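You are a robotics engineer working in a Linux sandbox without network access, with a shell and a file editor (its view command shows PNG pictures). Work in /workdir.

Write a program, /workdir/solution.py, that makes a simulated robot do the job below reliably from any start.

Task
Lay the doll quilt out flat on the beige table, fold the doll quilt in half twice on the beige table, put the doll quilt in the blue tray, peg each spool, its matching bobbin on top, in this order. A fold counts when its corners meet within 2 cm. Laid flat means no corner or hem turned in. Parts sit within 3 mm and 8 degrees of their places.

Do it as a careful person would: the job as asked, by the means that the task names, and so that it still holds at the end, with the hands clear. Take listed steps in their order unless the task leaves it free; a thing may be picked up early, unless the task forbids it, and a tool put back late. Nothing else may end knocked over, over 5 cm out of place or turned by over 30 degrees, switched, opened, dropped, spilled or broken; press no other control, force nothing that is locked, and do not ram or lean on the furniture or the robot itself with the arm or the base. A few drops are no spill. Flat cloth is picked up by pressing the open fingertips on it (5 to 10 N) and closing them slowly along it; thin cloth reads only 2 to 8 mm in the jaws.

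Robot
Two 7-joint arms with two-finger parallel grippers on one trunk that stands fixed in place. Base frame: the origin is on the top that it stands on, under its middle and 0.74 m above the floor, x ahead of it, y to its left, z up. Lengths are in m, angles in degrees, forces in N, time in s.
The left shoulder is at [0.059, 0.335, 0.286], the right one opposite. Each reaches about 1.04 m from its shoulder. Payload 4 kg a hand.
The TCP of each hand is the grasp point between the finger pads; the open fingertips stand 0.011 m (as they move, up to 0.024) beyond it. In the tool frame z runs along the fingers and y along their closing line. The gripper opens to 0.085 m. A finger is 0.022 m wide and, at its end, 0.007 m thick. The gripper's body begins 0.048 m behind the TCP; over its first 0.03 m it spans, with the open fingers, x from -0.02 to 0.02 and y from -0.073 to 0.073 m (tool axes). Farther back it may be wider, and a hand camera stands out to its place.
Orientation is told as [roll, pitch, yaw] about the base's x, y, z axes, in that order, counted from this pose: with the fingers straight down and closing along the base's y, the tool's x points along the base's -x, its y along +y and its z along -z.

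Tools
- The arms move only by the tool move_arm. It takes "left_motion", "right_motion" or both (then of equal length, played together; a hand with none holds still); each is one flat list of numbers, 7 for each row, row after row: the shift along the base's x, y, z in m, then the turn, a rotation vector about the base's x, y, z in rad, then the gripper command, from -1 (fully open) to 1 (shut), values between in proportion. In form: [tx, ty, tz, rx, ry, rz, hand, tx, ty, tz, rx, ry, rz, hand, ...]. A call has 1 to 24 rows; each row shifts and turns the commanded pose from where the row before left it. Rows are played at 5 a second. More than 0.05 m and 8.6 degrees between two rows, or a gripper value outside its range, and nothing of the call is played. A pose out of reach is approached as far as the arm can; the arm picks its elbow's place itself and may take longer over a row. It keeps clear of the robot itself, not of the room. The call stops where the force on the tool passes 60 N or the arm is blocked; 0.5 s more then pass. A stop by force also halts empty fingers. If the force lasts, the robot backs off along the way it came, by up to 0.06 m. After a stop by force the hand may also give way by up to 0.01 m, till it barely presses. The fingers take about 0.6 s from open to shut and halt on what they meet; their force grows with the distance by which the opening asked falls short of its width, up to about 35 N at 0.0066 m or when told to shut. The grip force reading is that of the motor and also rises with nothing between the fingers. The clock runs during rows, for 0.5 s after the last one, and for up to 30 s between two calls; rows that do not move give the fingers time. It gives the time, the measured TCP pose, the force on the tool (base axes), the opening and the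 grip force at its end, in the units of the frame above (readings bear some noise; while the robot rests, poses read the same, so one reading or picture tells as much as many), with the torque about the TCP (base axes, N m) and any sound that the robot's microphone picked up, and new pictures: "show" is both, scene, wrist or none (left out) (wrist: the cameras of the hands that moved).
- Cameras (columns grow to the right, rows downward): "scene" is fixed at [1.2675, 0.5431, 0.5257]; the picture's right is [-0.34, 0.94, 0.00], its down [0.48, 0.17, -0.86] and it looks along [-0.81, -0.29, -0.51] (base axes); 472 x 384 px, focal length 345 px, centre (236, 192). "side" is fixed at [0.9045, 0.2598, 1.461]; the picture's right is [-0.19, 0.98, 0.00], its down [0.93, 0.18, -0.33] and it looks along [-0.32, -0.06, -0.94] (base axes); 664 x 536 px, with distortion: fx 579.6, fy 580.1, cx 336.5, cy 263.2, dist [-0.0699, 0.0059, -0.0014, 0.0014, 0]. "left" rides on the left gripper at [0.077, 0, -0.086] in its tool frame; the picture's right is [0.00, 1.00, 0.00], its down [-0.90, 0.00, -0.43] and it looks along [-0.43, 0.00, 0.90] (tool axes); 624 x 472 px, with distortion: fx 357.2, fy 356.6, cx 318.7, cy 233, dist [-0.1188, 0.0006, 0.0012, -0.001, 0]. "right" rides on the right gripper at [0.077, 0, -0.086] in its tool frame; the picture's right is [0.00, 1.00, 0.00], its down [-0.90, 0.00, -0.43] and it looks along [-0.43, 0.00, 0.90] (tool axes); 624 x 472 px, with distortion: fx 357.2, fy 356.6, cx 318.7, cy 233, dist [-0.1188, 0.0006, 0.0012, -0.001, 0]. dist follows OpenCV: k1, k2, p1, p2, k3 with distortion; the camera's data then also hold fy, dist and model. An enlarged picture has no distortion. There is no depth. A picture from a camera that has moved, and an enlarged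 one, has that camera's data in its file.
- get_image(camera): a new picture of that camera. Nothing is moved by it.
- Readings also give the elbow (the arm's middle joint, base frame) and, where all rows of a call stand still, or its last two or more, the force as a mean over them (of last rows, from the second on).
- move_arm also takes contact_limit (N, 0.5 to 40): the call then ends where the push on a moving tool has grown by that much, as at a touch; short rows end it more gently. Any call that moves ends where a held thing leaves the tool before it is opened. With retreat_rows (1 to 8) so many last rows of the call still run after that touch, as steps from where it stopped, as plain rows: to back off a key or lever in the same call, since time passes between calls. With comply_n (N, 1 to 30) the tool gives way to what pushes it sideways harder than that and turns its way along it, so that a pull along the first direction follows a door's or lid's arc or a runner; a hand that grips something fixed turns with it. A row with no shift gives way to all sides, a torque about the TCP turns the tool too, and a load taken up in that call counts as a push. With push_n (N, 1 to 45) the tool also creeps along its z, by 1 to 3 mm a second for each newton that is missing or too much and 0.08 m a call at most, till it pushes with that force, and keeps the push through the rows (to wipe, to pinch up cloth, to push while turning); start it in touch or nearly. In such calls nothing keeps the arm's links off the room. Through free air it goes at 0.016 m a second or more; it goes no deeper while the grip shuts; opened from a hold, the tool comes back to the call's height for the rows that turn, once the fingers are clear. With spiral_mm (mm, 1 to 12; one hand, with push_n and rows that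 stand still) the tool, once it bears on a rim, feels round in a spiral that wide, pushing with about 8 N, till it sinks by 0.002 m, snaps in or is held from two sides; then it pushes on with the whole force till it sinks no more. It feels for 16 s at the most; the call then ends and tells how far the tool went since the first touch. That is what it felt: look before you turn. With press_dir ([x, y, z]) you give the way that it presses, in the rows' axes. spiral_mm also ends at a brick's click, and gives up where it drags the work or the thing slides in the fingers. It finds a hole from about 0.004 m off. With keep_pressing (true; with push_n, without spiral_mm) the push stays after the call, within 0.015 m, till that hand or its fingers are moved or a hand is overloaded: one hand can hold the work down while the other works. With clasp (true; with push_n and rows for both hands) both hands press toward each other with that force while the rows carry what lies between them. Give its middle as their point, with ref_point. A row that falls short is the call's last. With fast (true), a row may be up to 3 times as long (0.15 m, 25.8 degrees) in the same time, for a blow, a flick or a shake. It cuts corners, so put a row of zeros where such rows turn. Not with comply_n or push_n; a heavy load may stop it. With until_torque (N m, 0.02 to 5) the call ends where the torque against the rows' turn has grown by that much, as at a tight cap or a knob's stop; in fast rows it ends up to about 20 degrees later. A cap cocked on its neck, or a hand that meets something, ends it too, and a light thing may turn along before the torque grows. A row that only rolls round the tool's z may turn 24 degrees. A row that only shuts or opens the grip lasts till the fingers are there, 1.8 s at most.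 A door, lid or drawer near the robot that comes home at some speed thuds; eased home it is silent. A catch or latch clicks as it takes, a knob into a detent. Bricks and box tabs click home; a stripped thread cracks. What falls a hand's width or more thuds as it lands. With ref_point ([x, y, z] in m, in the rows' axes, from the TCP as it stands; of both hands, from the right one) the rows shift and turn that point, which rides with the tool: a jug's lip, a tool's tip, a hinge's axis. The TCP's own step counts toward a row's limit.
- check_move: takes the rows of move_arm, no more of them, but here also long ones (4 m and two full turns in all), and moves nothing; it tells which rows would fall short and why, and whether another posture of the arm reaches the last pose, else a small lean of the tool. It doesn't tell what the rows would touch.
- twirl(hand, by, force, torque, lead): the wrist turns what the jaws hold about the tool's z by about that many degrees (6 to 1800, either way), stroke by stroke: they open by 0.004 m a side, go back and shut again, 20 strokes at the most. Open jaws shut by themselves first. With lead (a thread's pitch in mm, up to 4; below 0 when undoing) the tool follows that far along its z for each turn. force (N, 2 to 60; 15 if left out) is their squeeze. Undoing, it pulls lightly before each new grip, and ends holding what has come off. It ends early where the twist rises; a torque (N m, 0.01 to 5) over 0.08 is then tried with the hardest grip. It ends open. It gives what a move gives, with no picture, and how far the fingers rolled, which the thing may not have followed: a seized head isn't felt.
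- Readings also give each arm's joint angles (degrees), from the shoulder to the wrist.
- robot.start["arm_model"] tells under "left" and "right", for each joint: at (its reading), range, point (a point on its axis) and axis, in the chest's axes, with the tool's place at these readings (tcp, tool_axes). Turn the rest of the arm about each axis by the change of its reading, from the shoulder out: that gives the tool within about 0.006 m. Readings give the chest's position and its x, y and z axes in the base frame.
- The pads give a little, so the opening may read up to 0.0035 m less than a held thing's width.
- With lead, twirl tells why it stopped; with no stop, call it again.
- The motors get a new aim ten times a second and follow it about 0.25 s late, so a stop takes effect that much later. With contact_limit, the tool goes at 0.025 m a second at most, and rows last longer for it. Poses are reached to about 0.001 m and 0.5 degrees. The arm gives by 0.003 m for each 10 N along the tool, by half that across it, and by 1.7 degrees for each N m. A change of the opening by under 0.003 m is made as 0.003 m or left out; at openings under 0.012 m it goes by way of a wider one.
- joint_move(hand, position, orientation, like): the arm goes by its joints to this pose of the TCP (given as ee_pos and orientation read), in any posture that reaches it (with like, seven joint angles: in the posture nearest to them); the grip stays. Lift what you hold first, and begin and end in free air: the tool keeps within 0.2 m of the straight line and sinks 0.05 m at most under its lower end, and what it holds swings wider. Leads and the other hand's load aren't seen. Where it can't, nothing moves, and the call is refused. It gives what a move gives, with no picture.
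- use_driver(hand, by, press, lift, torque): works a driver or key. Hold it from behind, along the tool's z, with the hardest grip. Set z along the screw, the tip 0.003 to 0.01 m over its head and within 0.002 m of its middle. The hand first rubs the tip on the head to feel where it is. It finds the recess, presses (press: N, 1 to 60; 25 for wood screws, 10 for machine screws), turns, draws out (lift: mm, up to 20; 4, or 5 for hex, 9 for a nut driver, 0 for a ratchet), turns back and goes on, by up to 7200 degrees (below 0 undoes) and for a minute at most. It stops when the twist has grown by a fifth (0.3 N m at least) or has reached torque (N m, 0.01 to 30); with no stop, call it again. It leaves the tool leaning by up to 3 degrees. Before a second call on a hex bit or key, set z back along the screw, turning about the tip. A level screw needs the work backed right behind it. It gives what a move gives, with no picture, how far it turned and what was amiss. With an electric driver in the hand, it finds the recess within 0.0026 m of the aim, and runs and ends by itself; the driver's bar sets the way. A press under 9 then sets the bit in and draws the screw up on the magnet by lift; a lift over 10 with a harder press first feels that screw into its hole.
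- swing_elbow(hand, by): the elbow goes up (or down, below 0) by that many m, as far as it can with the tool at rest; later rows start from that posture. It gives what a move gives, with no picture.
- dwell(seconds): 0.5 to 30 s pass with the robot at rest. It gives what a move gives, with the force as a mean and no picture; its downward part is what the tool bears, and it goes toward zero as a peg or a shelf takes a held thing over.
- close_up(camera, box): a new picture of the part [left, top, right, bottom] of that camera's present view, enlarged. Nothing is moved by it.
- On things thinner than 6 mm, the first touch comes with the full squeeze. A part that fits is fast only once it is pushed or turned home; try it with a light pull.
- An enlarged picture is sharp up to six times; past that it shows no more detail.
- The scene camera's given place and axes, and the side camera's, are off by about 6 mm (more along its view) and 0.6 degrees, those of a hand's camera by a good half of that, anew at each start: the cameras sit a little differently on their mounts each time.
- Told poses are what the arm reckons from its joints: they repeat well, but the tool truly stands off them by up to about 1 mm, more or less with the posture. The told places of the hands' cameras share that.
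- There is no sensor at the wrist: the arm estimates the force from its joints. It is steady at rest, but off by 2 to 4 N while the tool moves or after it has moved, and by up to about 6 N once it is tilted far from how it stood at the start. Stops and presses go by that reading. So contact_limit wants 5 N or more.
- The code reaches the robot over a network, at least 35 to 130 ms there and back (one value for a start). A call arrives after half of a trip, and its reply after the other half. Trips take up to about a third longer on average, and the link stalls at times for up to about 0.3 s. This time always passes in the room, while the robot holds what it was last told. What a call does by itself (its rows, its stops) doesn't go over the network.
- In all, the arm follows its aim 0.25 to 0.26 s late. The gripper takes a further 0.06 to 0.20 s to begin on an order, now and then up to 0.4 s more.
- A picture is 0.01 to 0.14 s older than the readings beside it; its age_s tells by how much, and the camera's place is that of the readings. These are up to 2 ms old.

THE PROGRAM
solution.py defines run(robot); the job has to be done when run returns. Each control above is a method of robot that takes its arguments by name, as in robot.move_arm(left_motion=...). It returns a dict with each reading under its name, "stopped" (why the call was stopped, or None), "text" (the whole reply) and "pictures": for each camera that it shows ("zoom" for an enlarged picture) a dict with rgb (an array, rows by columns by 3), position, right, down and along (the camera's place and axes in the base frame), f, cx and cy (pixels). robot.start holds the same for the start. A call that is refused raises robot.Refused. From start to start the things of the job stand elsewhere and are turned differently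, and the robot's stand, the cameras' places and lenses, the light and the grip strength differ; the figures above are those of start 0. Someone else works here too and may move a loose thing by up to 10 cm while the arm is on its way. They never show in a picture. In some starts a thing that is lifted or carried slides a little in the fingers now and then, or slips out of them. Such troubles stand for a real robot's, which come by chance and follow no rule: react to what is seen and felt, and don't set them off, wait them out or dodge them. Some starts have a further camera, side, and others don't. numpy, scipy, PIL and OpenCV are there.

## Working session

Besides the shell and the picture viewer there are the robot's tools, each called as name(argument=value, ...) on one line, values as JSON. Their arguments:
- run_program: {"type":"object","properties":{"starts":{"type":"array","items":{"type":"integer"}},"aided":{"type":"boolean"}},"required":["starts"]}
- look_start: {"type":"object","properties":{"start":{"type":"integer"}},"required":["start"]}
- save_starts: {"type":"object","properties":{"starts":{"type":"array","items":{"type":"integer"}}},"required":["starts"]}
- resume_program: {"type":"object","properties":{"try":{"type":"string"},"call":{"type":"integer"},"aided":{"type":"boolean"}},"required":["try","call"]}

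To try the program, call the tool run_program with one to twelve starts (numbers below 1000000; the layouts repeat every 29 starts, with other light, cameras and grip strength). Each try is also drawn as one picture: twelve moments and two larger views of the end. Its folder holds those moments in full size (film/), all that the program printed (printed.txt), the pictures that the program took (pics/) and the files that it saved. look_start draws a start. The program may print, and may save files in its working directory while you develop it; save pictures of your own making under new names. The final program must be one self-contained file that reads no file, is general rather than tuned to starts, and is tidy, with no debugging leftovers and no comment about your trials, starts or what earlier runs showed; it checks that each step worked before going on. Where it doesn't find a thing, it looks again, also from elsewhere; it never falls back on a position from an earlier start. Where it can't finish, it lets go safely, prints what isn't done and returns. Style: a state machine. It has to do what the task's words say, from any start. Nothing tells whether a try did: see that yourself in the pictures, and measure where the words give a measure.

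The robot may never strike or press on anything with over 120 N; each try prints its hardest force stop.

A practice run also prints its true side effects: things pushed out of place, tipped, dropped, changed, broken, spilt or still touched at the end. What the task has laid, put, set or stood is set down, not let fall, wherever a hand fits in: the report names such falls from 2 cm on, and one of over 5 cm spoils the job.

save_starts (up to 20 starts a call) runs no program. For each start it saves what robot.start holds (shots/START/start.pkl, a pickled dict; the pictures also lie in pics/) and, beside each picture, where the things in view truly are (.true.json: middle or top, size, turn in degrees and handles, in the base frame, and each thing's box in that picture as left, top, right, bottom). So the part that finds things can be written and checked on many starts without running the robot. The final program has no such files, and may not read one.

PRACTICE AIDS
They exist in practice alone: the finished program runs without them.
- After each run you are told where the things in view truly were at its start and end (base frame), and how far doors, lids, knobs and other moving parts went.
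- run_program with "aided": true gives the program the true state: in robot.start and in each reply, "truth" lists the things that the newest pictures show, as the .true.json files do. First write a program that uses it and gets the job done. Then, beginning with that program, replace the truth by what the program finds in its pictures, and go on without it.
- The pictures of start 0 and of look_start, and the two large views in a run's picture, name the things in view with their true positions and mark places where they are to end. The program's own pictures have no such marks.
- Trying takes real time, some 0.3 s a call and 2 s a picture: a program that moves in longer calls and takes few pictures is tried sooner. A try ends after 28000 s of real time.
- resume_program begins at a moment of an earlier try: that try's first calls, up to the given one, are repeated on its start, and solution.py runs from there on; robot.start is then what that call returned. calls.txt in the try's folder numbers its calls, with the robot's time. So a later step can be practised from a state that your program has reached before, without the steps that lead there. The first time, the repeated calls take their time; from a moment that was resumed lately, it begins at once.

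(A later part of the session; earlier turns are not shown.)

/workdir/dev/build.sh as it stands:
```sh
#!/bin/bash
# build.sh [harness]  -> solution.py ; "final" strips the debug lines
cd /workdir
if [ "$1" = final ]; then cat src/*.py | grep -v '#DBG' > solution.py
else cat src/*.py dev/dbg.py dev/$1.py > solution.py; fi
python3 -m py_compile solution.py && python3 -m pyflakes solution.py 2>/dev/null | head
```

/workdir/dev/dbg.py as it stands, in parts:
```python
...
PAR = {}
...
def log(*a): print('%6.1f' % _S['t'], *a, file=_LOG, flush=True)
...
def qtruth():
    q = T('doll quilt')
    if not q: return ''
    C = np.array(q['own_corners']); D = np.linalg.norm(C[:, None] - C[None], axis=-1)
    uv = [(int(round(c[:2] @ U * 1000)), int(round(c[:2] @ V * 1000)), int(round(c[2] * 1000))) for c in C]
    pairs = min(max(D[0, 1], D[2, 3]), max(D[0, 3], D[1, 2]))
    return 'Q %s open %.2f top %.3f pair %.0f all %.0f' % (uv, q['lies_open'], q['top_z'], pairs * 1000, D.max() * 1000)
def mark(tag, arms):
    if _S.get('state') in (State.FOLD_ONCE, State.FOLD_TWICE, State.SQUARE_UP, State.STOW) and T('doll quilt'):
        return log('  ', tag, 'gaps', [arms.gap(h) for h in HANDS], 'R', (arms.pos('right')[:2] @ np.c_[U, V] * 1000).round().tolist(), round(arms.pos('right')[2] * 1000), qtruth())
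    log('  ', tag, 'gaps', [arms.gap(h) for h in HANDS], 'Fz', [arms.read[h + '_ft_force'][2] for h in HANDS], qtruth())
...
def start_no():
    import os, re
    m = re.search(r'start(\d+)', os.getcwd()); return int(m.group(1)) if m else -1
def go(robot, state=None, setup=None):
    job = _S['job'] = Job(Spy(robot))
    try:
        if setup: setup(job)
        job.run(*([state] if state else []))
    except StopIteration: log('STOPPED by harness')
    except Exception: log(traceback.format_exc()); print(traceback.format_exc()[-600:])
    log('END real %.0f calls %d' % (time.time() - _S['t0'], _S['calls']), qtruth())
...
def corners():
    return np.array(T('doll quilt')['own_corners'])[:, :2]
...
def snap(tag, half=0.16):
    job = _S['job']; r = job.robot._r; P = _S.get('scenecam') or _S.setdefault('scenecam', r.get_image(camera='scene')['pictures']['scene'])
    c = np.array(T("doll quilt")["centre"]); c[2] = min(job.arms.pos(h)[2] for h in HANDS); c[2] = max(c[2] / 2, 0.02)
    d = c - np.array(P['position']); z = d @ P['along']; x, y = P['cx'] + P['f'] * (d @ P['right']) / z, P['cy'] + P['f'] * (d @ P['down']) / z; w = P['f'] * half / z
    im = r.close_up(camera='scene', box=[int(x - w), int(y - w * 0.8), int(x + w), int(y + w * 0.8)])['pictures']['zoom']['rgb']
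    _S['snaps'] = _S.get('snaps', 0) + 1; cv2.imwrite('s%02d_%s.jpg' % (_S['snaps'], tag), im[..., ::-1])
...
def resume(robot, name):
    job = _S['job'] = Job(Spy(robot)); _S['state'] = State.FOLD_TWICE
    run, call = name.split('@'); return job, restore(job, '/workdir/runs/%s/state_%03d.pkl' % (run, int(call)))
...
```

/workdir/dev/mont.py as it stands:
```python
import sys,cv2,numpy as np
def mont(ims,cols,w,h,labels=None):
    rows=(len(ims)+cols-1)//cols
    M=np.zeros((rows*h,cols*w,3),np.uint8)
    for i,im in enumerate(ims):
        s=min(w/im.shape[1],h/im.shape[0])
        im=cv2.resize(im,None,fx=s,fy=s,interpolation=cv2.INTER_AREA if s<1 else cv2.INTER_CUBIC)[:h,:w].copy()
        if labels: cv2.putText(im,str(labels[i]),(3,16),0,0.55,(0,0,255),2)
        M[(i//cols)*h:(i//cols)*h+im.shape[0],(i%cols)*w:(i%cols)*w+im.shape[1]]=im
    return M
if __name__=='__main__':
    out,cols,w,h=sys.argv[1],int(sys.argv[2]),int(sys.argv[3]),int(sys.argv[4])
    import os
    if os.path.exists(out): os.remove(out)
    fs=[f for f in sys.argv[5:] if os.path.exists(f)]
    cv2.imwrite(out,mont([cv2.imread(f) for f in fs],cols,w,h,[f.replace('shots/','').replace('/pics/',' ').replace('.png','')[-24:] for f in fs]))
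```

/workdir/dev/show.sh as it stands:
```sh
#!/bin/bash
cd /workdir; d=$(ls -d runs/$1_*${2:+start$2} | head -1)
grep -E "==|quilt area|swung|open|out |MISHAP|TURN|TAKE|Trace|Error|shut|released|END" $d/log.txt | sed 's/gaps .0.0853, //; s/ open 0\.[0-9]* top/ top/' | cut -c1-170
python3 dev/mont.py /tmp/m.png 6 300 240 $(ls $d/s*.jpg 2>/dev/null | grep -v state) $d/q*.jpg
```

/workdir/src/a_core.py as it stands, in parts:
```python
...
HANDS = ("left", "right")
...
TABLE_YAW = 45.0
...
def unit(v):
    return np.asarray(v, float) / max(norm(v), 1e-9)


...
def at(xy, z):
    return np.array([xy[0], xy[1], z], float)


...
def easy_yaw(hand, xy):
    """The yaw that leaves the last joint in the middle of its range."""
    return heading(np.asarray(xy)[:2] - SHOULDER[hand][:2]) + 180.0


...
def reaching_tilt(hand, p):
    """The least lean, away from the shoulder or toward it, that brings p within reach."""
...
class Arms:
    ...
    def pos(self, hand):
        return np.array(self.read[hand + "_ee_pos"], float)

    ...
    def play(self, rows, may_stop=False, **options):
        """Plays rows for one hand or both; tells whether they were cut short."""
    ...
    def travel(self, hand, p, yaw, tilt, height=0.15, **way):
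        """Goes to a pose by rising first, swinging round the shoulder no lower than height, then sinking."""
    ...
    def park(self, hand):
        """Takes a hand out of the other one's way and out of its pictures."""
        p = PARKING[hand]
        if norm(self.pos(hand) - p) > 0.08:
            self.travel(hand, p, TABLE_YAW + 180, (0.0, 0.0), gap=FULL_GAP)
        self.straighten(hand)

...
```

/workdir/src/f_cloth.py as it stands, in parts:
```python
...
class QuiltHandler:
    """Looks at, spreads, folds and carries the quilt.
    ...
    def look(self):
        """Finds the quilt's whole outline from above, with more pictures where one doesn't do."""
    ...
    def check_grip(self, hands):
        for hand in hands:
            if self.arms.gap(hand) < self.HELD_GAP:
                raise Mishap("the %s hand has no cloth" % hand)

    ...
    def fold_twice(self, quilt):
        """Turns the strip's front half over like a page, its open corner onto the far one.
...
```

View /tmp/m.png

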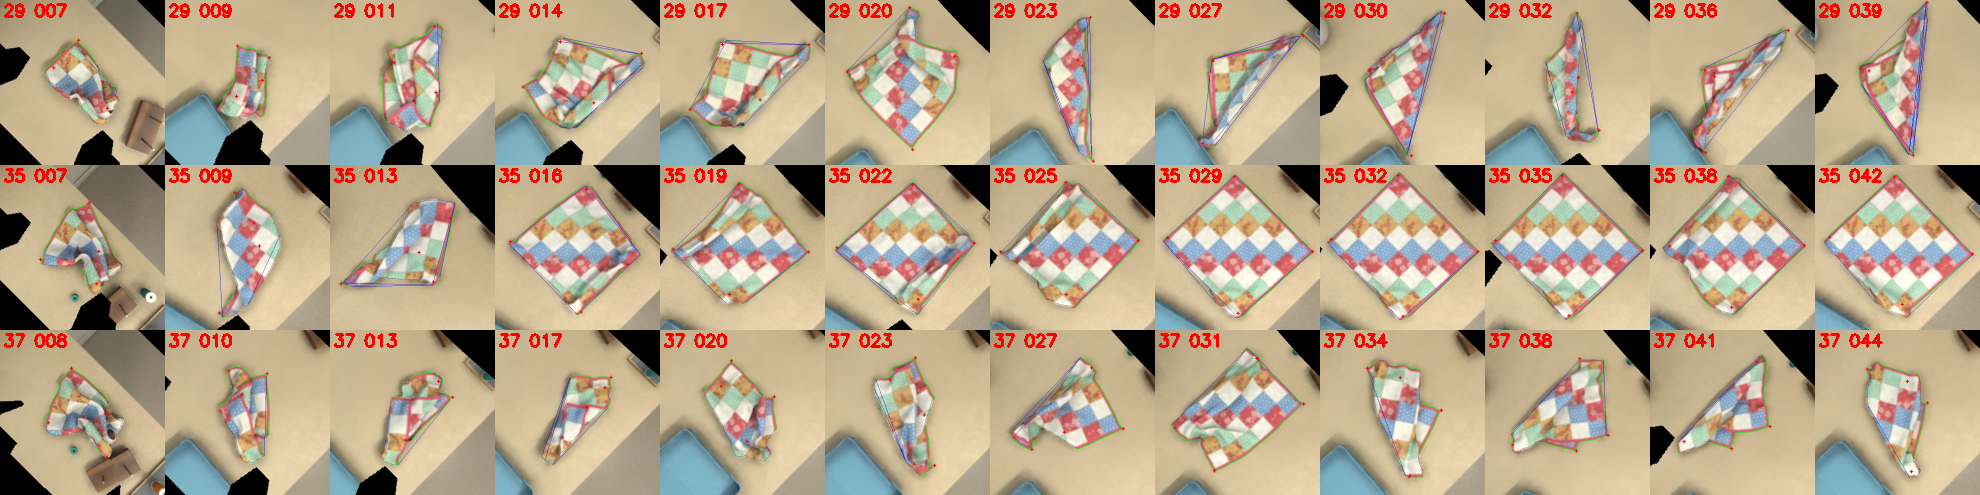

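```bash
cd /workdir && ls runs/070_start40/state_* | tr '\n' ' '; cat > dev/z1.py <<'EOF'

def tap(job, hand, xy, force, yaw, secs=3):
    arms = job.arms
    arms.travel(hand, at(xy, 0.06), yaw, reaching_tilt(hand, at(xy, 0.03)), height=0.08, gap=0.0)
    arms.go(hand, dict(p=at(xy, 0.01)), step=0.005, contact_limit=6)
    arms.play({hand: [[0, 0, 0, 0, 0, 0, 1]] * secs}, push_n=force)
    log('  pressed', arms.pos(hand)[2], qtruth())
    arms.go(hand, dict(p=at(xy, 0.09)))
    log('  after', force, secs, qtruth())
def run(robot):
    job, st = resume(robot, '070_start40@175'); cloth = job.cloth; arms = job.arms
    try:
        q = cloth.look(); arms.park('right')
        C = corners(); mid = C.mean(0)
        for k, hand in ((1, 'left'), (3, 'right')):
            arms.park(HANDS[hand == 'left'])
            for d, f, n in ((0.028, 8, 2), (0.012, 8, 2), (0.02, 25, 15)):
                c = corners()[k]; inward = unit(mid - c); xy = c + d * inward
                tap(job, hand, xy, f, easy_yaw(hand, xy), n)
        q = cloth.look()
    except Exception: log(traceback.format_exc())
EOF
dev/build.sh z1
```

```text
runs/070_start40/state_000.pkl runs/070_start40/state_007.pkl runs/070_start40/state_020.pkl runs/070_start40/state_031.pkl runs/070_start40/state_044.pkl runs/070_start40/state_057.pkl runs/070_start40/state_071.pkl runs/070_start40/state_088.pkl runs/070_start40/state_106.pkl runs/070_start40/state_117.pkl runs/070_start40/state_128.pkl runs/070_start40/state_136.pkl runs/070_start40/state_144.pkl runs/070_start40/state_161.pkl runs/070_start40/state_172.pkl runs/070_start40/state_175.pkl runs/070_start40/state_184.pkl runs/070_start40/state_200.pkl runs/070_start40/state_216.pkl runs/070_start40/state_236.pkl runs/070_start40/state_239.pkl runs/070_start40/state_255.pkl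 runs/070_start40/state_257.pkl runs/070_start40/state_273.pkl runs/070_start40/state_275.pkl runs/070_start40/state_281.pkl runs/070_start40/state_285.pkl runs/070_start40/state_303.pkl runs/070_start40/state_305.pkl runs/070_start40/state_322.pkl 
```

resume_program(try="070_start40", call=175, aided=true)

```text
start 40: the program ran to its end; ended at 448 s after 30 calls; force stops 0; side effects: none; picture: runs/071_start40/film.png
truly, at the start (base frame, m): doll quilt middle [0.497, 0.504, 0.02], its own corners [[0.552, 0.491, 0.001], [0.49, 0.424, 0.001], [0.424, 0.609, 0.001], [0.573, 0.637, 0.003]], 29% lying open; beige table top [0.172, 0.082, 0.0], turned 45.0 degrees; basket top [0.238, -0.13, 0.004], turned 66.0 degrees; peg stand middle [0.672, 0.348, 0.042], turned 30.0 degrees; teal quilting spool middle [0.513, 0.243, 0.022], turned -133.0 degrees; teal bobbin middle [0.888, 0.345, 0.006], turned 36.0 degrees; orange quilting spool middle [0.779, 0.289, 0.03], turned 45.0 degrees; orange bobbin middle [0.787, 0.221, 0.014], turned 45.0 degrees; blue tray middle [0.238, -0.13, 0.02], turned 66.0 degrees
truly, at the end (base frame, m): doll quilt middle [0.413, 0.207, 0.002], its own corners [[0.644, 0.207, 0.002], [0.412, 0.422, 0.024], [0.178, 0.203, 0.003], [0.422, -0.019, 0.001]], 97% lying open; beige table top [0.172, 0.082, 0.0], turned 45.0 degrees; basket top [0.238, -0.13, 0.004], turned 66.0 degrees; peg stand middle [0.672, 0.348, 0.042], turned 30.0 degrees; teal quilting spool middle [0.611, 0.42, 0.022], turned -114.0 degrees; teal bobbin middle [0.888, 0.345, 0.006], turned 36.0 degrees; orange quilting spool middle [0.779, 0.289, 0.03], turned 45.0 degrees; orange bobbin middle [0.787, 0.221, 0.014], turned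 45.0 degrees
```

```bash
cd /workdir; cut -c1-200 runs/071_start40/log.txt
```

```text
 394.1    pic v001_right
 394.1 quilt area 0.968 flat True box [0.3394 0.3326] 45.4 hem 1.00 Q [(602, -309, 2), (591, 8, 24), (269, 18, 3), (285, -312, 6)] open 0.97 top 0.024 pair 323 all 466
 404.8   pressed 0.0251 Q [(602, -309, 2), (587, 4, 24), (269, 18, 3), (285, -312, 6)] open 0.97 top 0.024 pair 318 all 466
 405.8   after 8 2 Q [(602, -309, 2), (590, 7, 24), (269, 18, 3), (285, -312, 6)] open 0.97 top 0.024 pair 321 all 466
 410.3   pressed 0.0252 Q [(602, -309, 2), (592, 6, 24), (269, 18, 3), (285, -312, 6)] open 0.97 top 0.024 pair 323 all 466
 411.3   after 8 2 Q [(602, -309, 2), (590, 7, 24), (269, 18, 3), (285, -312, 6)] open 0.97 top 0.024 pair 321 all 466
 418.4   pressed 0.025 Q [(602, -309, 2), (588, 5, 24), (269, 18, 3), (285, -312, 6)] open 0.97 top 0.024 pair 319 all 466
 419.4   after 25 15 Q [(602, -309, 2), (590, 7, 24), (269, 18, 3), (285, -312, 6)] open 0.97 top 0.024 pair 321 all 466
 429.0   pressed 0.0251 Q [(602, -309, 2), (590, 7, 24), (269, 18, 3), (286, -313, 1)] open 0.97 top 0.024 pair 321 all 466
 430.1   after 8 2 Q [(602, -309, 2), (590, 7, 24), (269, 18, 3), (286, -312, 3)] open 0.97 top 0.024 pair 321 all 466
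 434.7   pressed 0.0253 Q [(602, -309, 2), (590, 7, 24), (269, 18, 3), (283, -313, 1)] open 0.97 top 0.024 pair 321 all 466
 436.4   after 8 2 Q [(602, -309, 2), (590, 7, 24), (269, 18, 3), (285, -312, 1)] open 0.97 top 0.024 pair 321 all 466
 444.4   pressed 0.0251 Q [(602, -309, 2), (590, 7, 24), (269, 18, 3), (284, -313, 1)] open 0.97 top 0.024 pair 321 all 466
 445.6   after 25 15 Q [(602, -309, 2), (590, 7, 24), (269, 18, 3), (285, -312, 1)] open 0.97 top 0.024 pair 321 all 466
 448.0    pic v002_right
 448.0 quilt area 0.967 flat False box [0.3382 0.3321] 45.4 hem 0.99 Q [(602, -309, 2), (590, 7, 24), (269, 18, 3), (285, -312, 1)] open 0.97 top 0.024 pair 321 all 466
```

```bash
cd /workdir && cat > dev/z2.py <<'EOF'

def stroke_corners(self, quilt):
    arms, middle = self.arms, quilt.centre
    for hand, holder, corners in (("left", "right", quilt.corners[[0, 3]]), ("right", "left", quilt.corners[[1, 2]])):
        side = U if hand == 'left' else -U
        spot = middle - 0.03 * side
        arms.park(hand) if hand == 'left' else arms.go(hand, dict(p=at(middle + 0.22 * side, 0.12)))
        arms.travel(holder, at(spot, 0.04), TABLE_YAW + 180 - 0 , (0.0, 0.0), height=0.1, gap=0.03)
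        arms.go(holder, dict(p=at(spot, 0.01)), step=0.005, contact_limit=6)
        arms.play({holder: [[0, 0, 0, 0, 0, 0, arms.grip[holder]]] * 2}, push_n=PAR.get('hold', 18), keep_pressing=True)
        for corner in corners:
            out = unit(corner - middle)
            arms.travel(hand, at(corner - 0.075 * out, 0.036), TABLE_YAW + 180, (0.0, 0.0), height=0.08, gap=0.0)
            arms.go(hand, dict(p=at(arms.pos(hand), 0.01)), step=0.005, contact_limit=5)
            log('  down', qtruth())
            arms.play({hand: [[*(0.0125 * out), 0, 0, 0, 0, 1]] * 7}, push_n=PAR.get('push', 5))
            log('  stroked', arms.read[hand + '_ft_force'], arms.read[holder + '_ft_force'], qtruth())
            arms.go(hand, dict(p=at(arms.pos(hand), 0.08)))
        arms.go(holder, dict(p=at(arms.pos(holder), 0.1)))
        log('  lifted', qtruth())
def run(robot):
    job, st = resume(robot, '070_start40@175'); cloth = job.cloth; arms = job.arms
    try:
        q = cloth.look()
        stroke_corners(cloth, q)
        q = cloth.look()
    except Exception: log(traceback.format_exc())
EOF
dev/build.sh z2
```

```text
(no output)
```

resume_program(try="070_start40", call=175, aided=true)

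```text
start 40: the program ran to its end; ended at 444 s after 30 calls; force stops 0; side effects: none; picture: runs/072_start40/film.png
truly, at the start (base frame, m): doll quilt middle [0.497, 0.504, 0.02], its own corners [[0.552, 0.491, 0.001], [0.49, 0.424, 0.001], [0.424, 0.609, 0.001], [0.573, 0.637, 0.003]], 29% lying open; beige table top [0.172, 0.082, 0.0], turned 45.0 degrees; basket top [0.238, -0.13, 0.004], turned 66.0 degrees; peg stand middle [0.672, 0.348, 0.042], turned 30.0 degrees; teal quilting spool middle [0.513, 0.243, 0.022], turned -133.0 degrees; teal bobbin middle [0.888, 0.345, 0.006], turned 36.0 degrees; orange quilting spool middle [0.779, 0.289, 0.03], turned 45.0 degrees; orange bobbin middle [0.787, 0.221, 0.014], turned 45.0 degrees; blue tray middle [0.238, -0.13, 0.02], turned 66.0 degrees
truly, at the end (base frame, m): doll quilt middle [0.414, 0.225, 0.003], its own corners [[0.64, 0.232, 0.001], [0.4, 0.455, 0.008], [0.185, 0.199, 0.001], [0.427, 0.004, 0.001]], 90% lying open; beige table top [0.172, 0.082, 0.0], turned 45.0 degrees; basket top [0.238, -0.13, 0.004], turned 66.0 degrees; peg stand middle [0.672, 0.348, 0.042], turned 30.0 degrees; teal quilting spool middle [0.611, 0.42, 0.022], turned -114.0 degrees; teal bobbin middle [0.888, 0.345, 0.006], turned 36.0 degrees; orange quilting spool middle [0.779, 0.289, 0.03], turned 45.0 degrees; orange bobbin middle [0.787, 0.221, 0.014], turned 45.0 degrees
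```

```bash
cd /workdir; cut -c1-200 runs/072_start40/log.txt; python3 dev/mont.py /tmp/m.png 2 600 600 runs/072_start40/q*.jpg
```

```text
 394.1    pic v001_right
 394.1 quilt area 0.968 flat True box [0.3388 0.3324] 45.4 hem 1.00 Q [(602, -309, 2), (591, 8, 24), (269, 18, 3), (285, -312, 6)] open 0.97 top 0.024 pair 323 all 466
 404.3   down Q [(602, -309, 2), (591, 8, 23), (270, 17, 2), (286, -311, 6)] open 0.97 top 0.023 pair 322 all 465
 406.3   stroked [-0.6, -12.2, 6.1] [-2.2, 7.6, 17.2] Q [(636, -240, 1), (642, 64, 10), (334, 35, 1), (320, -281, 5)] open 0.86 top 0.015 pair 317 all 472
 411.4   down Q [(634, -243, 1), (618, 44, 6), (320, 36, 2), (320, -283, 2)] open 0.85 top 0.019 pair 316 all 442
 413.4   stroked [-2.0, 0.0, 5.4] [-2.5, 3.8, 18.6] Q [(644, -269, 1), (620, 43, 7), (302, 21, 1), (339, -303, 4)] open 0.89 top 0.014 pair 319 all 449
 415.5   lifted Q [(646, -268, 1), (619, 42, 7), (301, 21, 2), (337, -302, 4)] open 0.90 top 0.020 pair 319 all 450
 426.0   down Q [(646, -268, 1), (619, 42, 7), (301, 21, 3), (337, -302, 4)] open 0.90 top 0.020 pair 318 all 450
 428.1   stroked [3.2, 0.2, 4.5] [-3.5, 0.8, 18.0] Q [(634, -272, 1), (598, 52, 8), (274, 49, 7), (311, -274, 6)] open 0.91 top 0.014 pair 324 all 483
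 433.9   down Q [(634, -272, 1), (600, 52, 7), (281, 32, 1), (312, -275, 8)] open 0.89 top 0.014 pair 323 all 466
 436.0   stroked [-0.3, 3.2, 4.3] [-3.4, 0.5, 18.1] Q [(607, -296, 1), (605, 39, 8), (272, 10, 1), (272, -313, 0)] open 0.92 top 0.013 pair 335 all 484
 438.2   lifted Q [(617, -288, 1), (605, 39, 8), (272, 10, 1), (305, -299, 1)] open 0.90 top 0.013 pair 328 all 456
 444.0    pic v002_right
 444.0 quilt area 0.887 flat False box [0.3355 0.3279] 50.1 hem 1.00 Q [(617, -288, 1), (605, 39, 8), (272, 10, 1), (305, -299, 1)] open 0.90 top 0.013 pair 328 all 456
```

View /tmp/m.png

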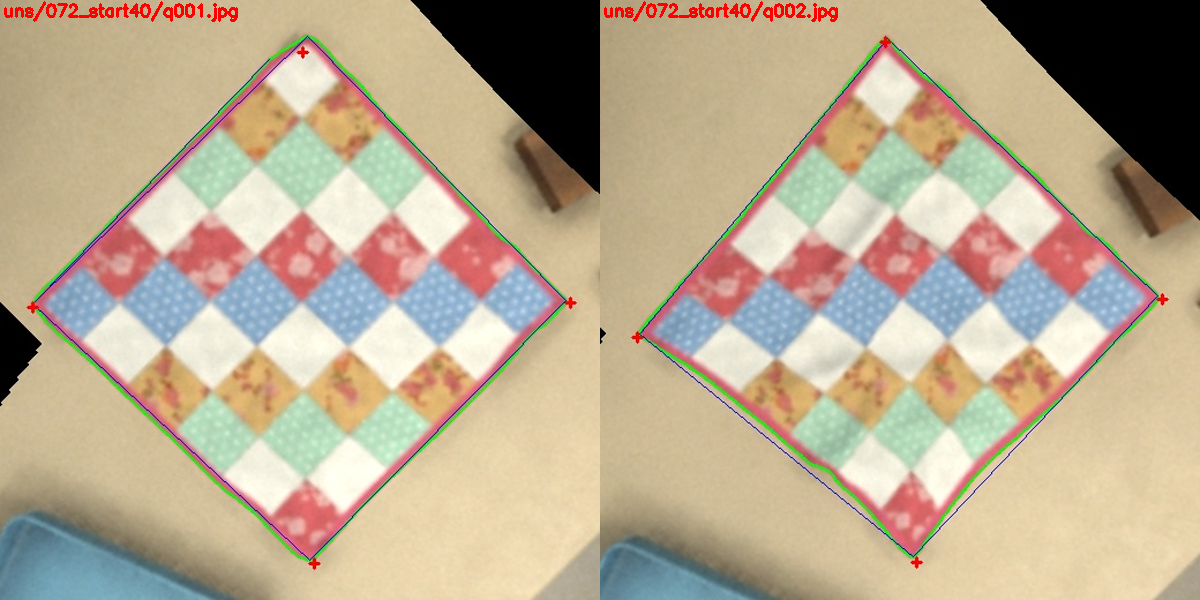

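```bash
cd /workdir && cat > dev/z3.py <<'EOF'

def swing(self, ways, step=0.025):
    for w in ways:
        self.arms.go("right", w, step=step); mark('swung', self.arms)
        if PAR.get('snap'): snap('w', 0.14)
    self.check_grip(["right"])
def run(robot):
    name = {23: '064_start23@11', 31: '070_start31@107', 33: '070_start33@197'}[start_no()]
    job, st = resume(robot, name); cloth = job.cloth; arms = job.arms
    PAR.update(aside=0.021, snap=1, page=((0.04, 0.03, 25), (0.1, 0.045, 5), (0.2, 0.05, -5), (0.4, 0.05, -10), (0.6, 0.048, -10), (0.8, 0.042, -10), (0.93, 0.03, -20), (1.0, 0.018, -45)))
    QuiltHandler.swing = swing
    try:
        q = cloth.look(); cloth.fold_twice(q); q = cloth.look()
    except Exception: log(traceback.format_exc())
EOF
dev/build.sh z3
```

```text
(no output)
```

resume_program(try="064_start23", call=90, aided=true)

```text
start 23: the program ran to its end; ended at 217 s after 34 calls; force stops 0; side effects: none; picture: runs/073_start23/film.png
truly, at the start (base frame, m): doll quilt middle [0.528, 0.452, 0.019], its own corners [[0.562, 0.46, 0.001], [0.578, 0.383, 0.001], [0.394, 0.448, 0.001], [0.484, 0.609, 0.001]], 31% lying open; beige table top [0.172, 0.082, 0.0], turned 45.0 degrees; basket top [0.254, -0.142, 0.004], turned 28.0 degrees; peg stand middle [0.678, 0.351, 0.042], turned 36.0 degrees; teal quilting spool middle [0.473, 0.231, 0.022], turned -85.0 degrees; teal bobbin middle [0.759, 0.156, 0.01], turned 28.0 degrees; orange quilting spool middle [0.789, 0.306, 0.03], turned 41.0 degrees; orange bobbin middle [0.793, 0.238, 0.014], turned 41.0 degrees; blue tray middle [0.254, -0.142, 0.02], turned 28.0 degrees
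truly, at the end (base frame, m): doll quilt middle [0.421, 0.077, 0.004], its own corners [[0.425, 0.179, 0.01], [0.418, 0.187, 0.009], [0.424, 0.193, 0.005], [0.413, 0.186, 0.001]], 26% lying open; beige table top [0.172, 0.082, 0.0], turned 45.0 degrees; basket top [0.254, -0.142, 0.004], turned 28.0 degrees; peg stand middle [0.678, 0.351, 0.042], turned 36.0 degrees; teal quilting spool middle [0.72, 0.249, 0.03], turned -79.0 degrees; teal bobbin middle [0.759, 0.156, 0.01], turned 28.0 degrees; orange quilting spool middle [0.789, 0.306, 0.03], turned 41.0 degrees; orange bobbin middle [0.793, 0.238, 0.014], turned 41.0 degrees
```

```bash
cd /workdir; dev/show.sh 073
```

```text
 181.4 quilt area 0.488 flat False box [0.1682 0.3365] 45.0 hem 0.67 Q [(430, -431, 1), (431, -437, 1), (435, -104, 6), (421, -103, 1)] top 0.017 pair 15 all 335
 189.3    touch 0.0853] R [351.0, -358.0] 12 Q [(430, -431, 1), (431, -437, 1), (435, -104, 6), (421, -103, 1)] top 0.017 pair 15 all 335
 191.2    slid 0.0853] R [351.0, -421.0] 12 Q [(431, -485, -12), (431, -491, -15), (437, -165, 6), (424, -162, 1)] top 0.017 pair 15 all 329
 192.2 TAKE lean 3 lane 0.353 edge u 0.373 end v -0.4969
 196.0    under 0.0853] R [373.0, -465.0] 10 Q [(431, -484, -13), (431, -490, -15), (438, -166, 6), (424, -162, 1)] top 0.017 pair 16 all 329
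 201.5    shut 0.002] R [372.0, -492.0] 29 Q [(427, -492, 11), (426, -497, 13), (437, -165, 6), (424, -162, 1)] top 0.025 pair 15 all 335
 201.5 TURN far [ 0.4321 -0.1657] near [ 0.4335 -0.4969] goal [ 0.3714 -0.1884]
 202.7    swung 0.002] R [371.0, -474.0] 53 Q [(425, -483, 35), (426, -484, 41), (437, -165, 7), (424, -162, 1)] top 0.048 pair 15 all 325
 204.1    swung 0.002] R [372.0, -448.0] 70 Q [(426, -460, 56), (428, -460, 62), (437, -165, 7), (424, -162, 1)] top 0.064 pair 15 all 305
 205.3    swung 0.002] R [372.0, -415.0] 75 Q [(424, -430, 66), (429, -424, 68), (437, -165, 7), (424, -162, 1)] top 0.069 pair 15 all 276
 206.6    swung 0.002] R [371.0, -355.0] 73 Q [(428, -360, 62), (429, -358, 66), (437, -165, 7), (424, -162, 1)] top 0.067 pair 15 all 207
 207.8    swung 0.002] R [372.0, -299.0] 72 Q [(429, -306, 60), (431, -303, 64), (437, -165, 7), (424, -162, 1)] top 0.065 pair 15 all 156
 209.1    swung 0.002] R [371.0, -242.0] 66 Q [(429, -246, 52), (430, -243, 57), (436, -166, 7), (424, -162, 1)] top 0.058 pair 15 all 99
 210.1    swung 0.002] R [372.0, -200.0] 54 Q [(429, -205, 40), (430, -201, 44), (436, -165, 6), (424, -162, 1)] top 0.046 pair 14 all 58
 211.5    swung 0.002] R [372.0, -171.0] 36 Q [(427, -177, 18), (429, -171, 22), (436, -163, 6), (424, -161, 1)] top 0.030 pair 14 all 24
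 212.7    open 0.0258] R [371.0, -181.0] 43 Q [(427, -177, 19), (426, -170, 24), (436, -163, 6), (424, -161, 1)] top 0.030 pair 14 all 25
 214.6    out 0.0258] R [371.0, -140.0] 115 Q [(427, -174, 10), (428, -163, 9), (436, -163, 5), (424, -161, 1)] top 0.018 pair 14 all 17
 216.9 quilt area 0.251 flat False box [0.1725 0.1684] 45.2 hem 0.53 Q [(427, -174, 10), (428, -163, 9), (436, -163, 5), (424, -161, 1)] top 0.018 pair 14 all 17
```

View /tmp/m.png

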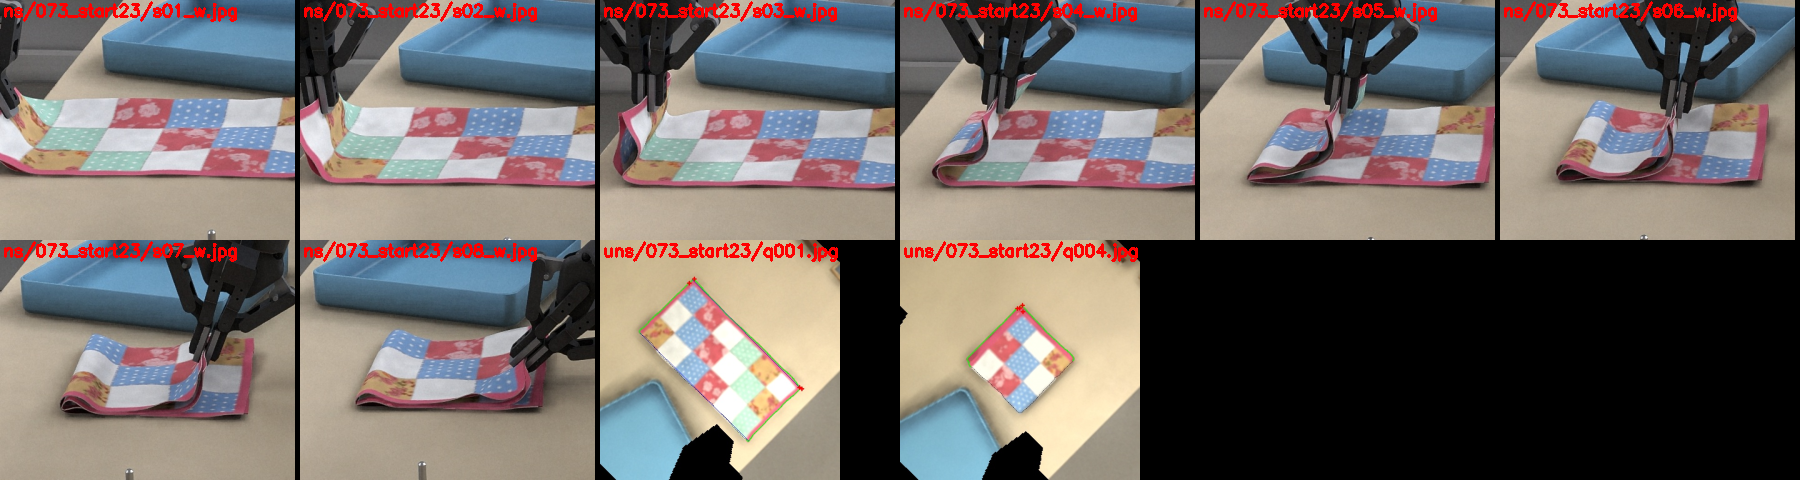

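```bash
cd /workdir && wc -l src/*.py && cat src/a_core.py
```

```text
  295 src/a_core.py
  214 src/b_vision.py
  172 src/c_things.py
  171 src/d_quilt.py
   72 src/e_scene.py
  459 src/f_cloth.py
  286 src/g_parts.py
  237 src/h_job.py
 1906 total
"""Lay out the doll quilt, fold it twice, put it in the tray, then peg the spools and bobbins.

Lengths are in metres and angles in degrees, in the robot's base frame. A hand's pose is its
TCP, a yaw, and a tilt: the level vector along which the fingers lean off straight down. The
hand's camera sits on the side opposite to the yaw's direction.
"""
from contextlib import suppress
from dataclasses import dataclass
from enum import Enum
from itertools import product, takewhile

import cv2
import numpy as np
from scipy import ndimage
from scipy.spatial import cKDTree
from scipy.spatial.transform import Rotation

HANDS = ("left", "right")
SHOULDER = {"left": np.array([0.06, 0.33, 0.286]), "right": np.array([0.06, -0.33, 0.286])}
PARKING = {"left": np.array([0.46, 0.53, 0.25]), "right": np.array([0.46, -0.36, 0.25])}
ROOM_BEHIND = {"left": 0.025, "right": 0.1}
UPPER_ARM, FOREARM, WRIST_TO_TCP = 0.421, 0.314, 0.309
FULL_GAP = 0.085
CAMERA_IN_TOOL = np.array([0.077, 0.0, -0.086])
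CAMERA_PITCH = 25.5
FINGER_OUTLINE = np.array([[0.0081, 0.050, 0.011], [0.0081, 0.043, 0.011],
                           [-0.0115, 0.043, 0.011], [-0.0115, 0.043, -0.015]])

# The table that carries the robot: U runs along it, V across it away from its front edge.
TABLE_YAW = 45.0
U = np.array([np.cos(np.radians(TABLE_YAW)), np.sin(np.radians(TABLE_YAW))])
V = np.array([-U[1], U[0]])
TABLE_U, TABLE_V = (-0.53, 0.89), (-0.464, 0.336)
FRONT_EDGE = -0.476
WALL_ROOM = 0.13
TABLE_RGB = np.array([198.0, 180.0, 143.0])


class Mishap(Exception):
    """A step went wrong; the hands let go and the step is tried afresh."""


# ---------------------------------------------------------------------------- geometry

def norm(v):
    return float(np.linalg.norm(v))


def unit(v):
    return np.asarray(v, float) / max(norm(v), 1e-9)


def heading(v):
    return float(np.degrees(np.arctan2(v[1], v[0])))


def along(angle):
    return np.array([np.cos(np.radians(angle)), np.sin(np.radians(angle))])


def across(v):
    return np.array([-v[1], v[0]])


def wrap(angle):
    return (angle + 180.0) % 360.0 - 180.0


def at(xy, z):
    return np.array([xy[0], xy[1], z], float)


def on_table(points, margin=0.0):
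    u, v = points[..., :2] @ U, points[..., :2] @ V
    return ((u > TABLE_U[0] + margin) & (u < TABLE_U[1] - margin)
            & (v > TABLE_V[0] + margin) & (v < TABLE_V[1] - margin))


@dataclass
class Rect:
    centre: np.ndarray
    angle: float
    size: tuple

    @property
    def axes(self):
        return np.array([along(self.angle), along(self.angle + 90)])

    def distance(self, points):
        """Distance of points from the outline, below zero inside."""
        over = abs((points[..., :2] - self.centre) @ self.axes.T) - np.array(self.size) / 2
        return np.linalg.norm(np.maximum(over, 0), axis=-1) + np.minimum(over.max(-1), 0)

    def grid(self, step):
        a, b = (np.linspace(-s / 2, s / 2, int(s / step) + 2) for s in self.size)
        return self.centre + np.stack(np.meshgrid(a, b), -1).reshape(-1, 2) @ self.axes

    def rim(self, step):
        points = self.grid(step)
        return points[self.distance(points) > -step / 4]


# ---------------------------------------------------------------------------- arms

def tool_axes(yaw, tilt=(0.0, 0.0)):
    lean = Rotation.from_rotvec(np.radians([tilt[1], -tilt[0], 0.0]))
    return (lean * Rotation.from_euler("z", yaw, degrees=True)).as_matrix() @ np.diag([-1.0, 1.0, -1.0])


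def attitude(axes):
    """The yaw and tilt that give these tool axes."""
    tilt = unit(axes[:2, 2]) * np.degrees(np.arccos(np.clip(-axes[2, 2], -1, 1)))
    return heading((tool_axes(0.0) @ tool_axes(0.0, tilt).T @ axes)[:, 1]) - 90, tilt


def leaning(yaw, lean):
    """The tilt that turns the hand about its closing line, bringing the camera over the tips."""
    return -lean * along(yaw)


def easy_yaw(hand, xy):
    """The yaw that leaves the last joint in the middle of its range."""
    return heading(np.asarray(xy)[:2] - SHOULDER[hand][:2]) + 180.0


def in_reach(hand, p, yaw, tilt):
    """Whether the arm takes this pose with its elbow up, room left in its joints, and clear of the wall."""
    fingers = tool_axes(yaw, tilt)[:, 2]
    wrist = p - WRIST_TO_TCP * fingers - SHOULDER[hand]
    far, out = norm(wrist), norm(wrist[:2])
    if not 0.27 < far < 0.712 or out < 0.2 or abs(wrap(yaw - easy_yaw(hand, p))) > 163:
        return False
    if max(p[:2] @ V, (SHOULDER[hand] + wrist)[:2] @ V) > TABLE_V[1] - WALL_ROOM:
        return False
    slope = np.arctan2(wrist[2], out) - np.arccos((far**2 + FOREARM**2 - UPPER_ARM**2) / (2 * far * FOREARM))
    forearm = at(unit(wrist[:2]) * np.cos(slope), np.sin(slope))
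    elbow_out = out - FOREARM * np.cos(slope)
    return bool(forearm @ fingers > np.cos(np.radians(106)) and elbow_out > -ROOM_BEHIND[hand])


def reaching_tilt(hand, p):
    """The least lean, away from the shoulder or toward it, that brings p within reach."""
    yaw = easy_yaw(hand, p)
    for lean in sorted(range(-30, 60), key=abs):
        if in_reach(hand, p, yaw, leaning(yaw, lean)):
            return leaning(yaw, lean)
    return leaning(yaw, 45.0)


def tip_reach(gap):
    """How far the fingertips stand beyond the TCP."""
    return float(np.interp(gap, [0.0, 0.04, 0.06, 0.08, FULL_GAP], [0.0245, 0.024, 0.0205, 0.014, 0.011]))


def hand_boxes(gap):
    """The hand as boxes (middle, half size) in the tool frame; the fingers come first."""
    tip, half = tip_reach(gap), gap / 2
    boxes = []
    for side in (-1, 1):
        boxes += [((0, side * (half + 0.004), tip - 0.007), (0.011, 0.004, 0.007)),
                  ((0, side * (half + 0.008), tip - 0.026), (0.011, 0.008, 0.012)),
                  ((0, side * (half + 0.012), tip - 0.050), (0.018, 0.020, 0.012))]
    boxes += [((0, 0, -0.066), (0.02, 0.052 + half / 2, 0.018)),
              ((0, 0, -0.19), (0.045, 0.05, 0.11)),
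              ((0.072, 0, -0.105), (0.028, 0.045, 0.022))]
    return np.array(boxes, float)


def clearance(p, axes, gap, points):
    """The least distance between the hand in this pose and any of the points."""
    if not len(points):
        return 1.0
    boxes = hand_boxes(gap)
    over = abs(((points - p) @ axes)[:, None] - boxes[:, 0]) - boxes[:, 1]
    return float((np.linalg.norm(np.maximum(over, 0), axis=-1) + np.minimum(over.max(-1), 0)).min())


def grip_command(gap):
    return float(np.clip(1 - 2 * gap / FULL_GAP, -1, 1))


class Arms:
    """Moves the two hands through way points and keeps their latest readings."""

    def __init__(self, robot):
        self.robot = robot
        self.read = robot.start
        self.grip = {h: grip_command(self.gap(h)) for h in HANDS}

    def pos(self, hand):
        return np.array(self.read[hand + "_ee_pos"], float)

    def axes(self, hand):
        turn = Rotation.from_euler("xyz", self.read[hand + "_orientation"], degrees=True)
        return turn.as_matrix() @ tool_axes(0.0)

    def gap(self, hand):
        return self.read[hand + "_finger_gap"]

    def joints(self, hand):
        return self.read[hand + "_joint angles"]

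    def pose(self, hand):
        """[x, y, z, yaw, tilt x, tilt y], the yaw counted as the last joint is wound."""
        p, (yaw, tilt) = self.pos(hand), attitude(self.axes(hand))
        wound = easy_yaw(hand, p) + self.joints(hand)[6] * (-1 if hand == "left" else 1)
        return np.array([*p, wound + wrap(yaw - wound), *tilt])

    def play(self, rows, may_stop=False, **options):
        """Plays rows for one hand or both; tells whether they were cut short."""
        for first in range(0, len(next(iter(rows.values()))), 24):
            part = {h: np.array(r[first:first + 24], float) for h, r in rows.items()}
            self.read = self.robot.move_arm(**{h + "_motion": r.ravel().tolist() for h, r in part.items()}, **options)
            self.grip.update({h: r[-1, 6] for h, r in part.items()})
            if self.read["stopped"]:
                if may_stop or "contact_limit" in options:
                    return True
                raise Mishap(self.read["stopped"])
        return False

    def move(self, ways, step=0.045, **options):
        """Takes hands through way points: dicts with any of p, yaw, tilt and gap.

        What a way point leaves out stays as it is; the tilt "reach" is the least that serves.
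        """
        now = {h: self.pose(h) for h in ways}
        axes = {h: self.axes(h) for h in ways}
        grip = dict(self.grip)
        rows = {h: [] for h in ways}
        for leg in zip(*ways.values()):
            change, count = {}, 1
            for hand, way in zip(ways, leg):
                p = np.array(way.get("p", now[hand][:3]), float)
                middle = easy_yaw(hand, p)
                yaw = middle + wrap(way["yaw"] - middle) if "yaw" in way else now[hand][3]
                tilt = way.get("tilt", now[hand][4:])
                tilt = reaching_tilt(hand, p) if isinstance(tilt, str) else tilt
                change[hand] = np.array([*p, yaw, *tilt]) - now[hand]
                if "gap" in way:
                    grip[hand] = grip_command(way["gap"])
                count = max(count, int(np.ceil(norm(change[hand][:3]) / step - 1e-6)),
                            int(np.ceil(norm(change[hand][3:]) / 7.7)))
            for hand in ways:
                for _ in range(count):
                    now[hand] = now[hand] + change[hand] / count
                    turned = tool_axes(now[hand][3], now[hand][4:])
                    turn = Rotation.from_matrix(turned @ axes[hand].T).as_rotvec()
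                    rows[hand].append([*change[hand][:3] / count, *turn, grip[hand]])
                    axes[hand] = turned
        stopped = self.play(rows, **options)
        for hand in ways:
            if not stopped and not options.get("may_stop") and norm(self.pos(hand) - now[hand][:3]) > 0.02:
                log('   SHORT', hand, self.pos(hand), now[hand].round(3), self.joints(hand), self.read['text'][:400])  #DBG
                raise Mishap("the %s hand falls short" % hand)
        return stopped

    def go(self, hand, *ways, **options):
        return self.move({hand: ways}, **options)

    def travel(self, hand, p, yaw, tilt, height=0.15, **way):
        """Goes to a pose by rising first, swinging round the shoulder no lower than height, then sinking."""
        start, ways = self.pose(hand), []
        if norm(start[:2] - p[:2]) > 0.02 and start[2] < height - 0.01:
            start[2] = height
            ways.append(dict(p=start[:3]))
        middle = easy_yaw(hand, p)
        end = np.array([*p[:2], max(p[2], height), middle + wrap(yaw - middle), *tilt])
        radii = [norm(q[:2] - SHOULDER[hand][:2]) for q in (start, end)]
        for t in np.linspace(0, 1, 2 + int(abs(middle - easy_yaw(hand, start)) / 20))[1:]:
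            q = start + t * (end - start)
            q[:2] = SHOULDER[hand][:2] + unit(q[:2] - SHOULDER[hand][:2]) * np.interp(t, [0, 1], radii)
            ways.append(dict(p=q[:3], yaw=q[3], tilt=q[4:], **way))
        if p[2] < height:
            ways.append(dict(p=p))
        self.go(hand, *ways)

    def park(self, hand):
        """Takes a hand out of the other one's way and out of its pictures."""
        p = PARKING[hand]
        if norm(self.pos(hand) - p) > 0.08:
            self.travel(hand, p, TABLE_YAW + 180, (0.0, 0.0), gap=FULL_GAP)
        self.straighten(hand)

    def straighten(self, hand):
        """Brings the elbow back up over the line from shoulder to hand where it has strayed. For free air only."""
        joints, p = self.joints(hand), self.pos(hand)
        if abs(joints[2]) > 40:
            swing = heading(p - SHOULDER[hand]) * (-1 if hand == "left" else 1)
            with suppress(self.robot.Refused):
                self.read = self.robot.joint_move(hand=hand, position=p.tolist(), orientation=self.read[hand + "_orientation"],
                                                  like=[swing, 20, 0, joints[3], 0, 60, joints[6]])
            log('straighten', hand, joints, self.joints(hand), (self.pos(hand) - p).round(4))  #DBG

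    def set_gap(self, hands, gap):
        self.move({h: [dict(gap=gap)] * 3 for h in hands})
```

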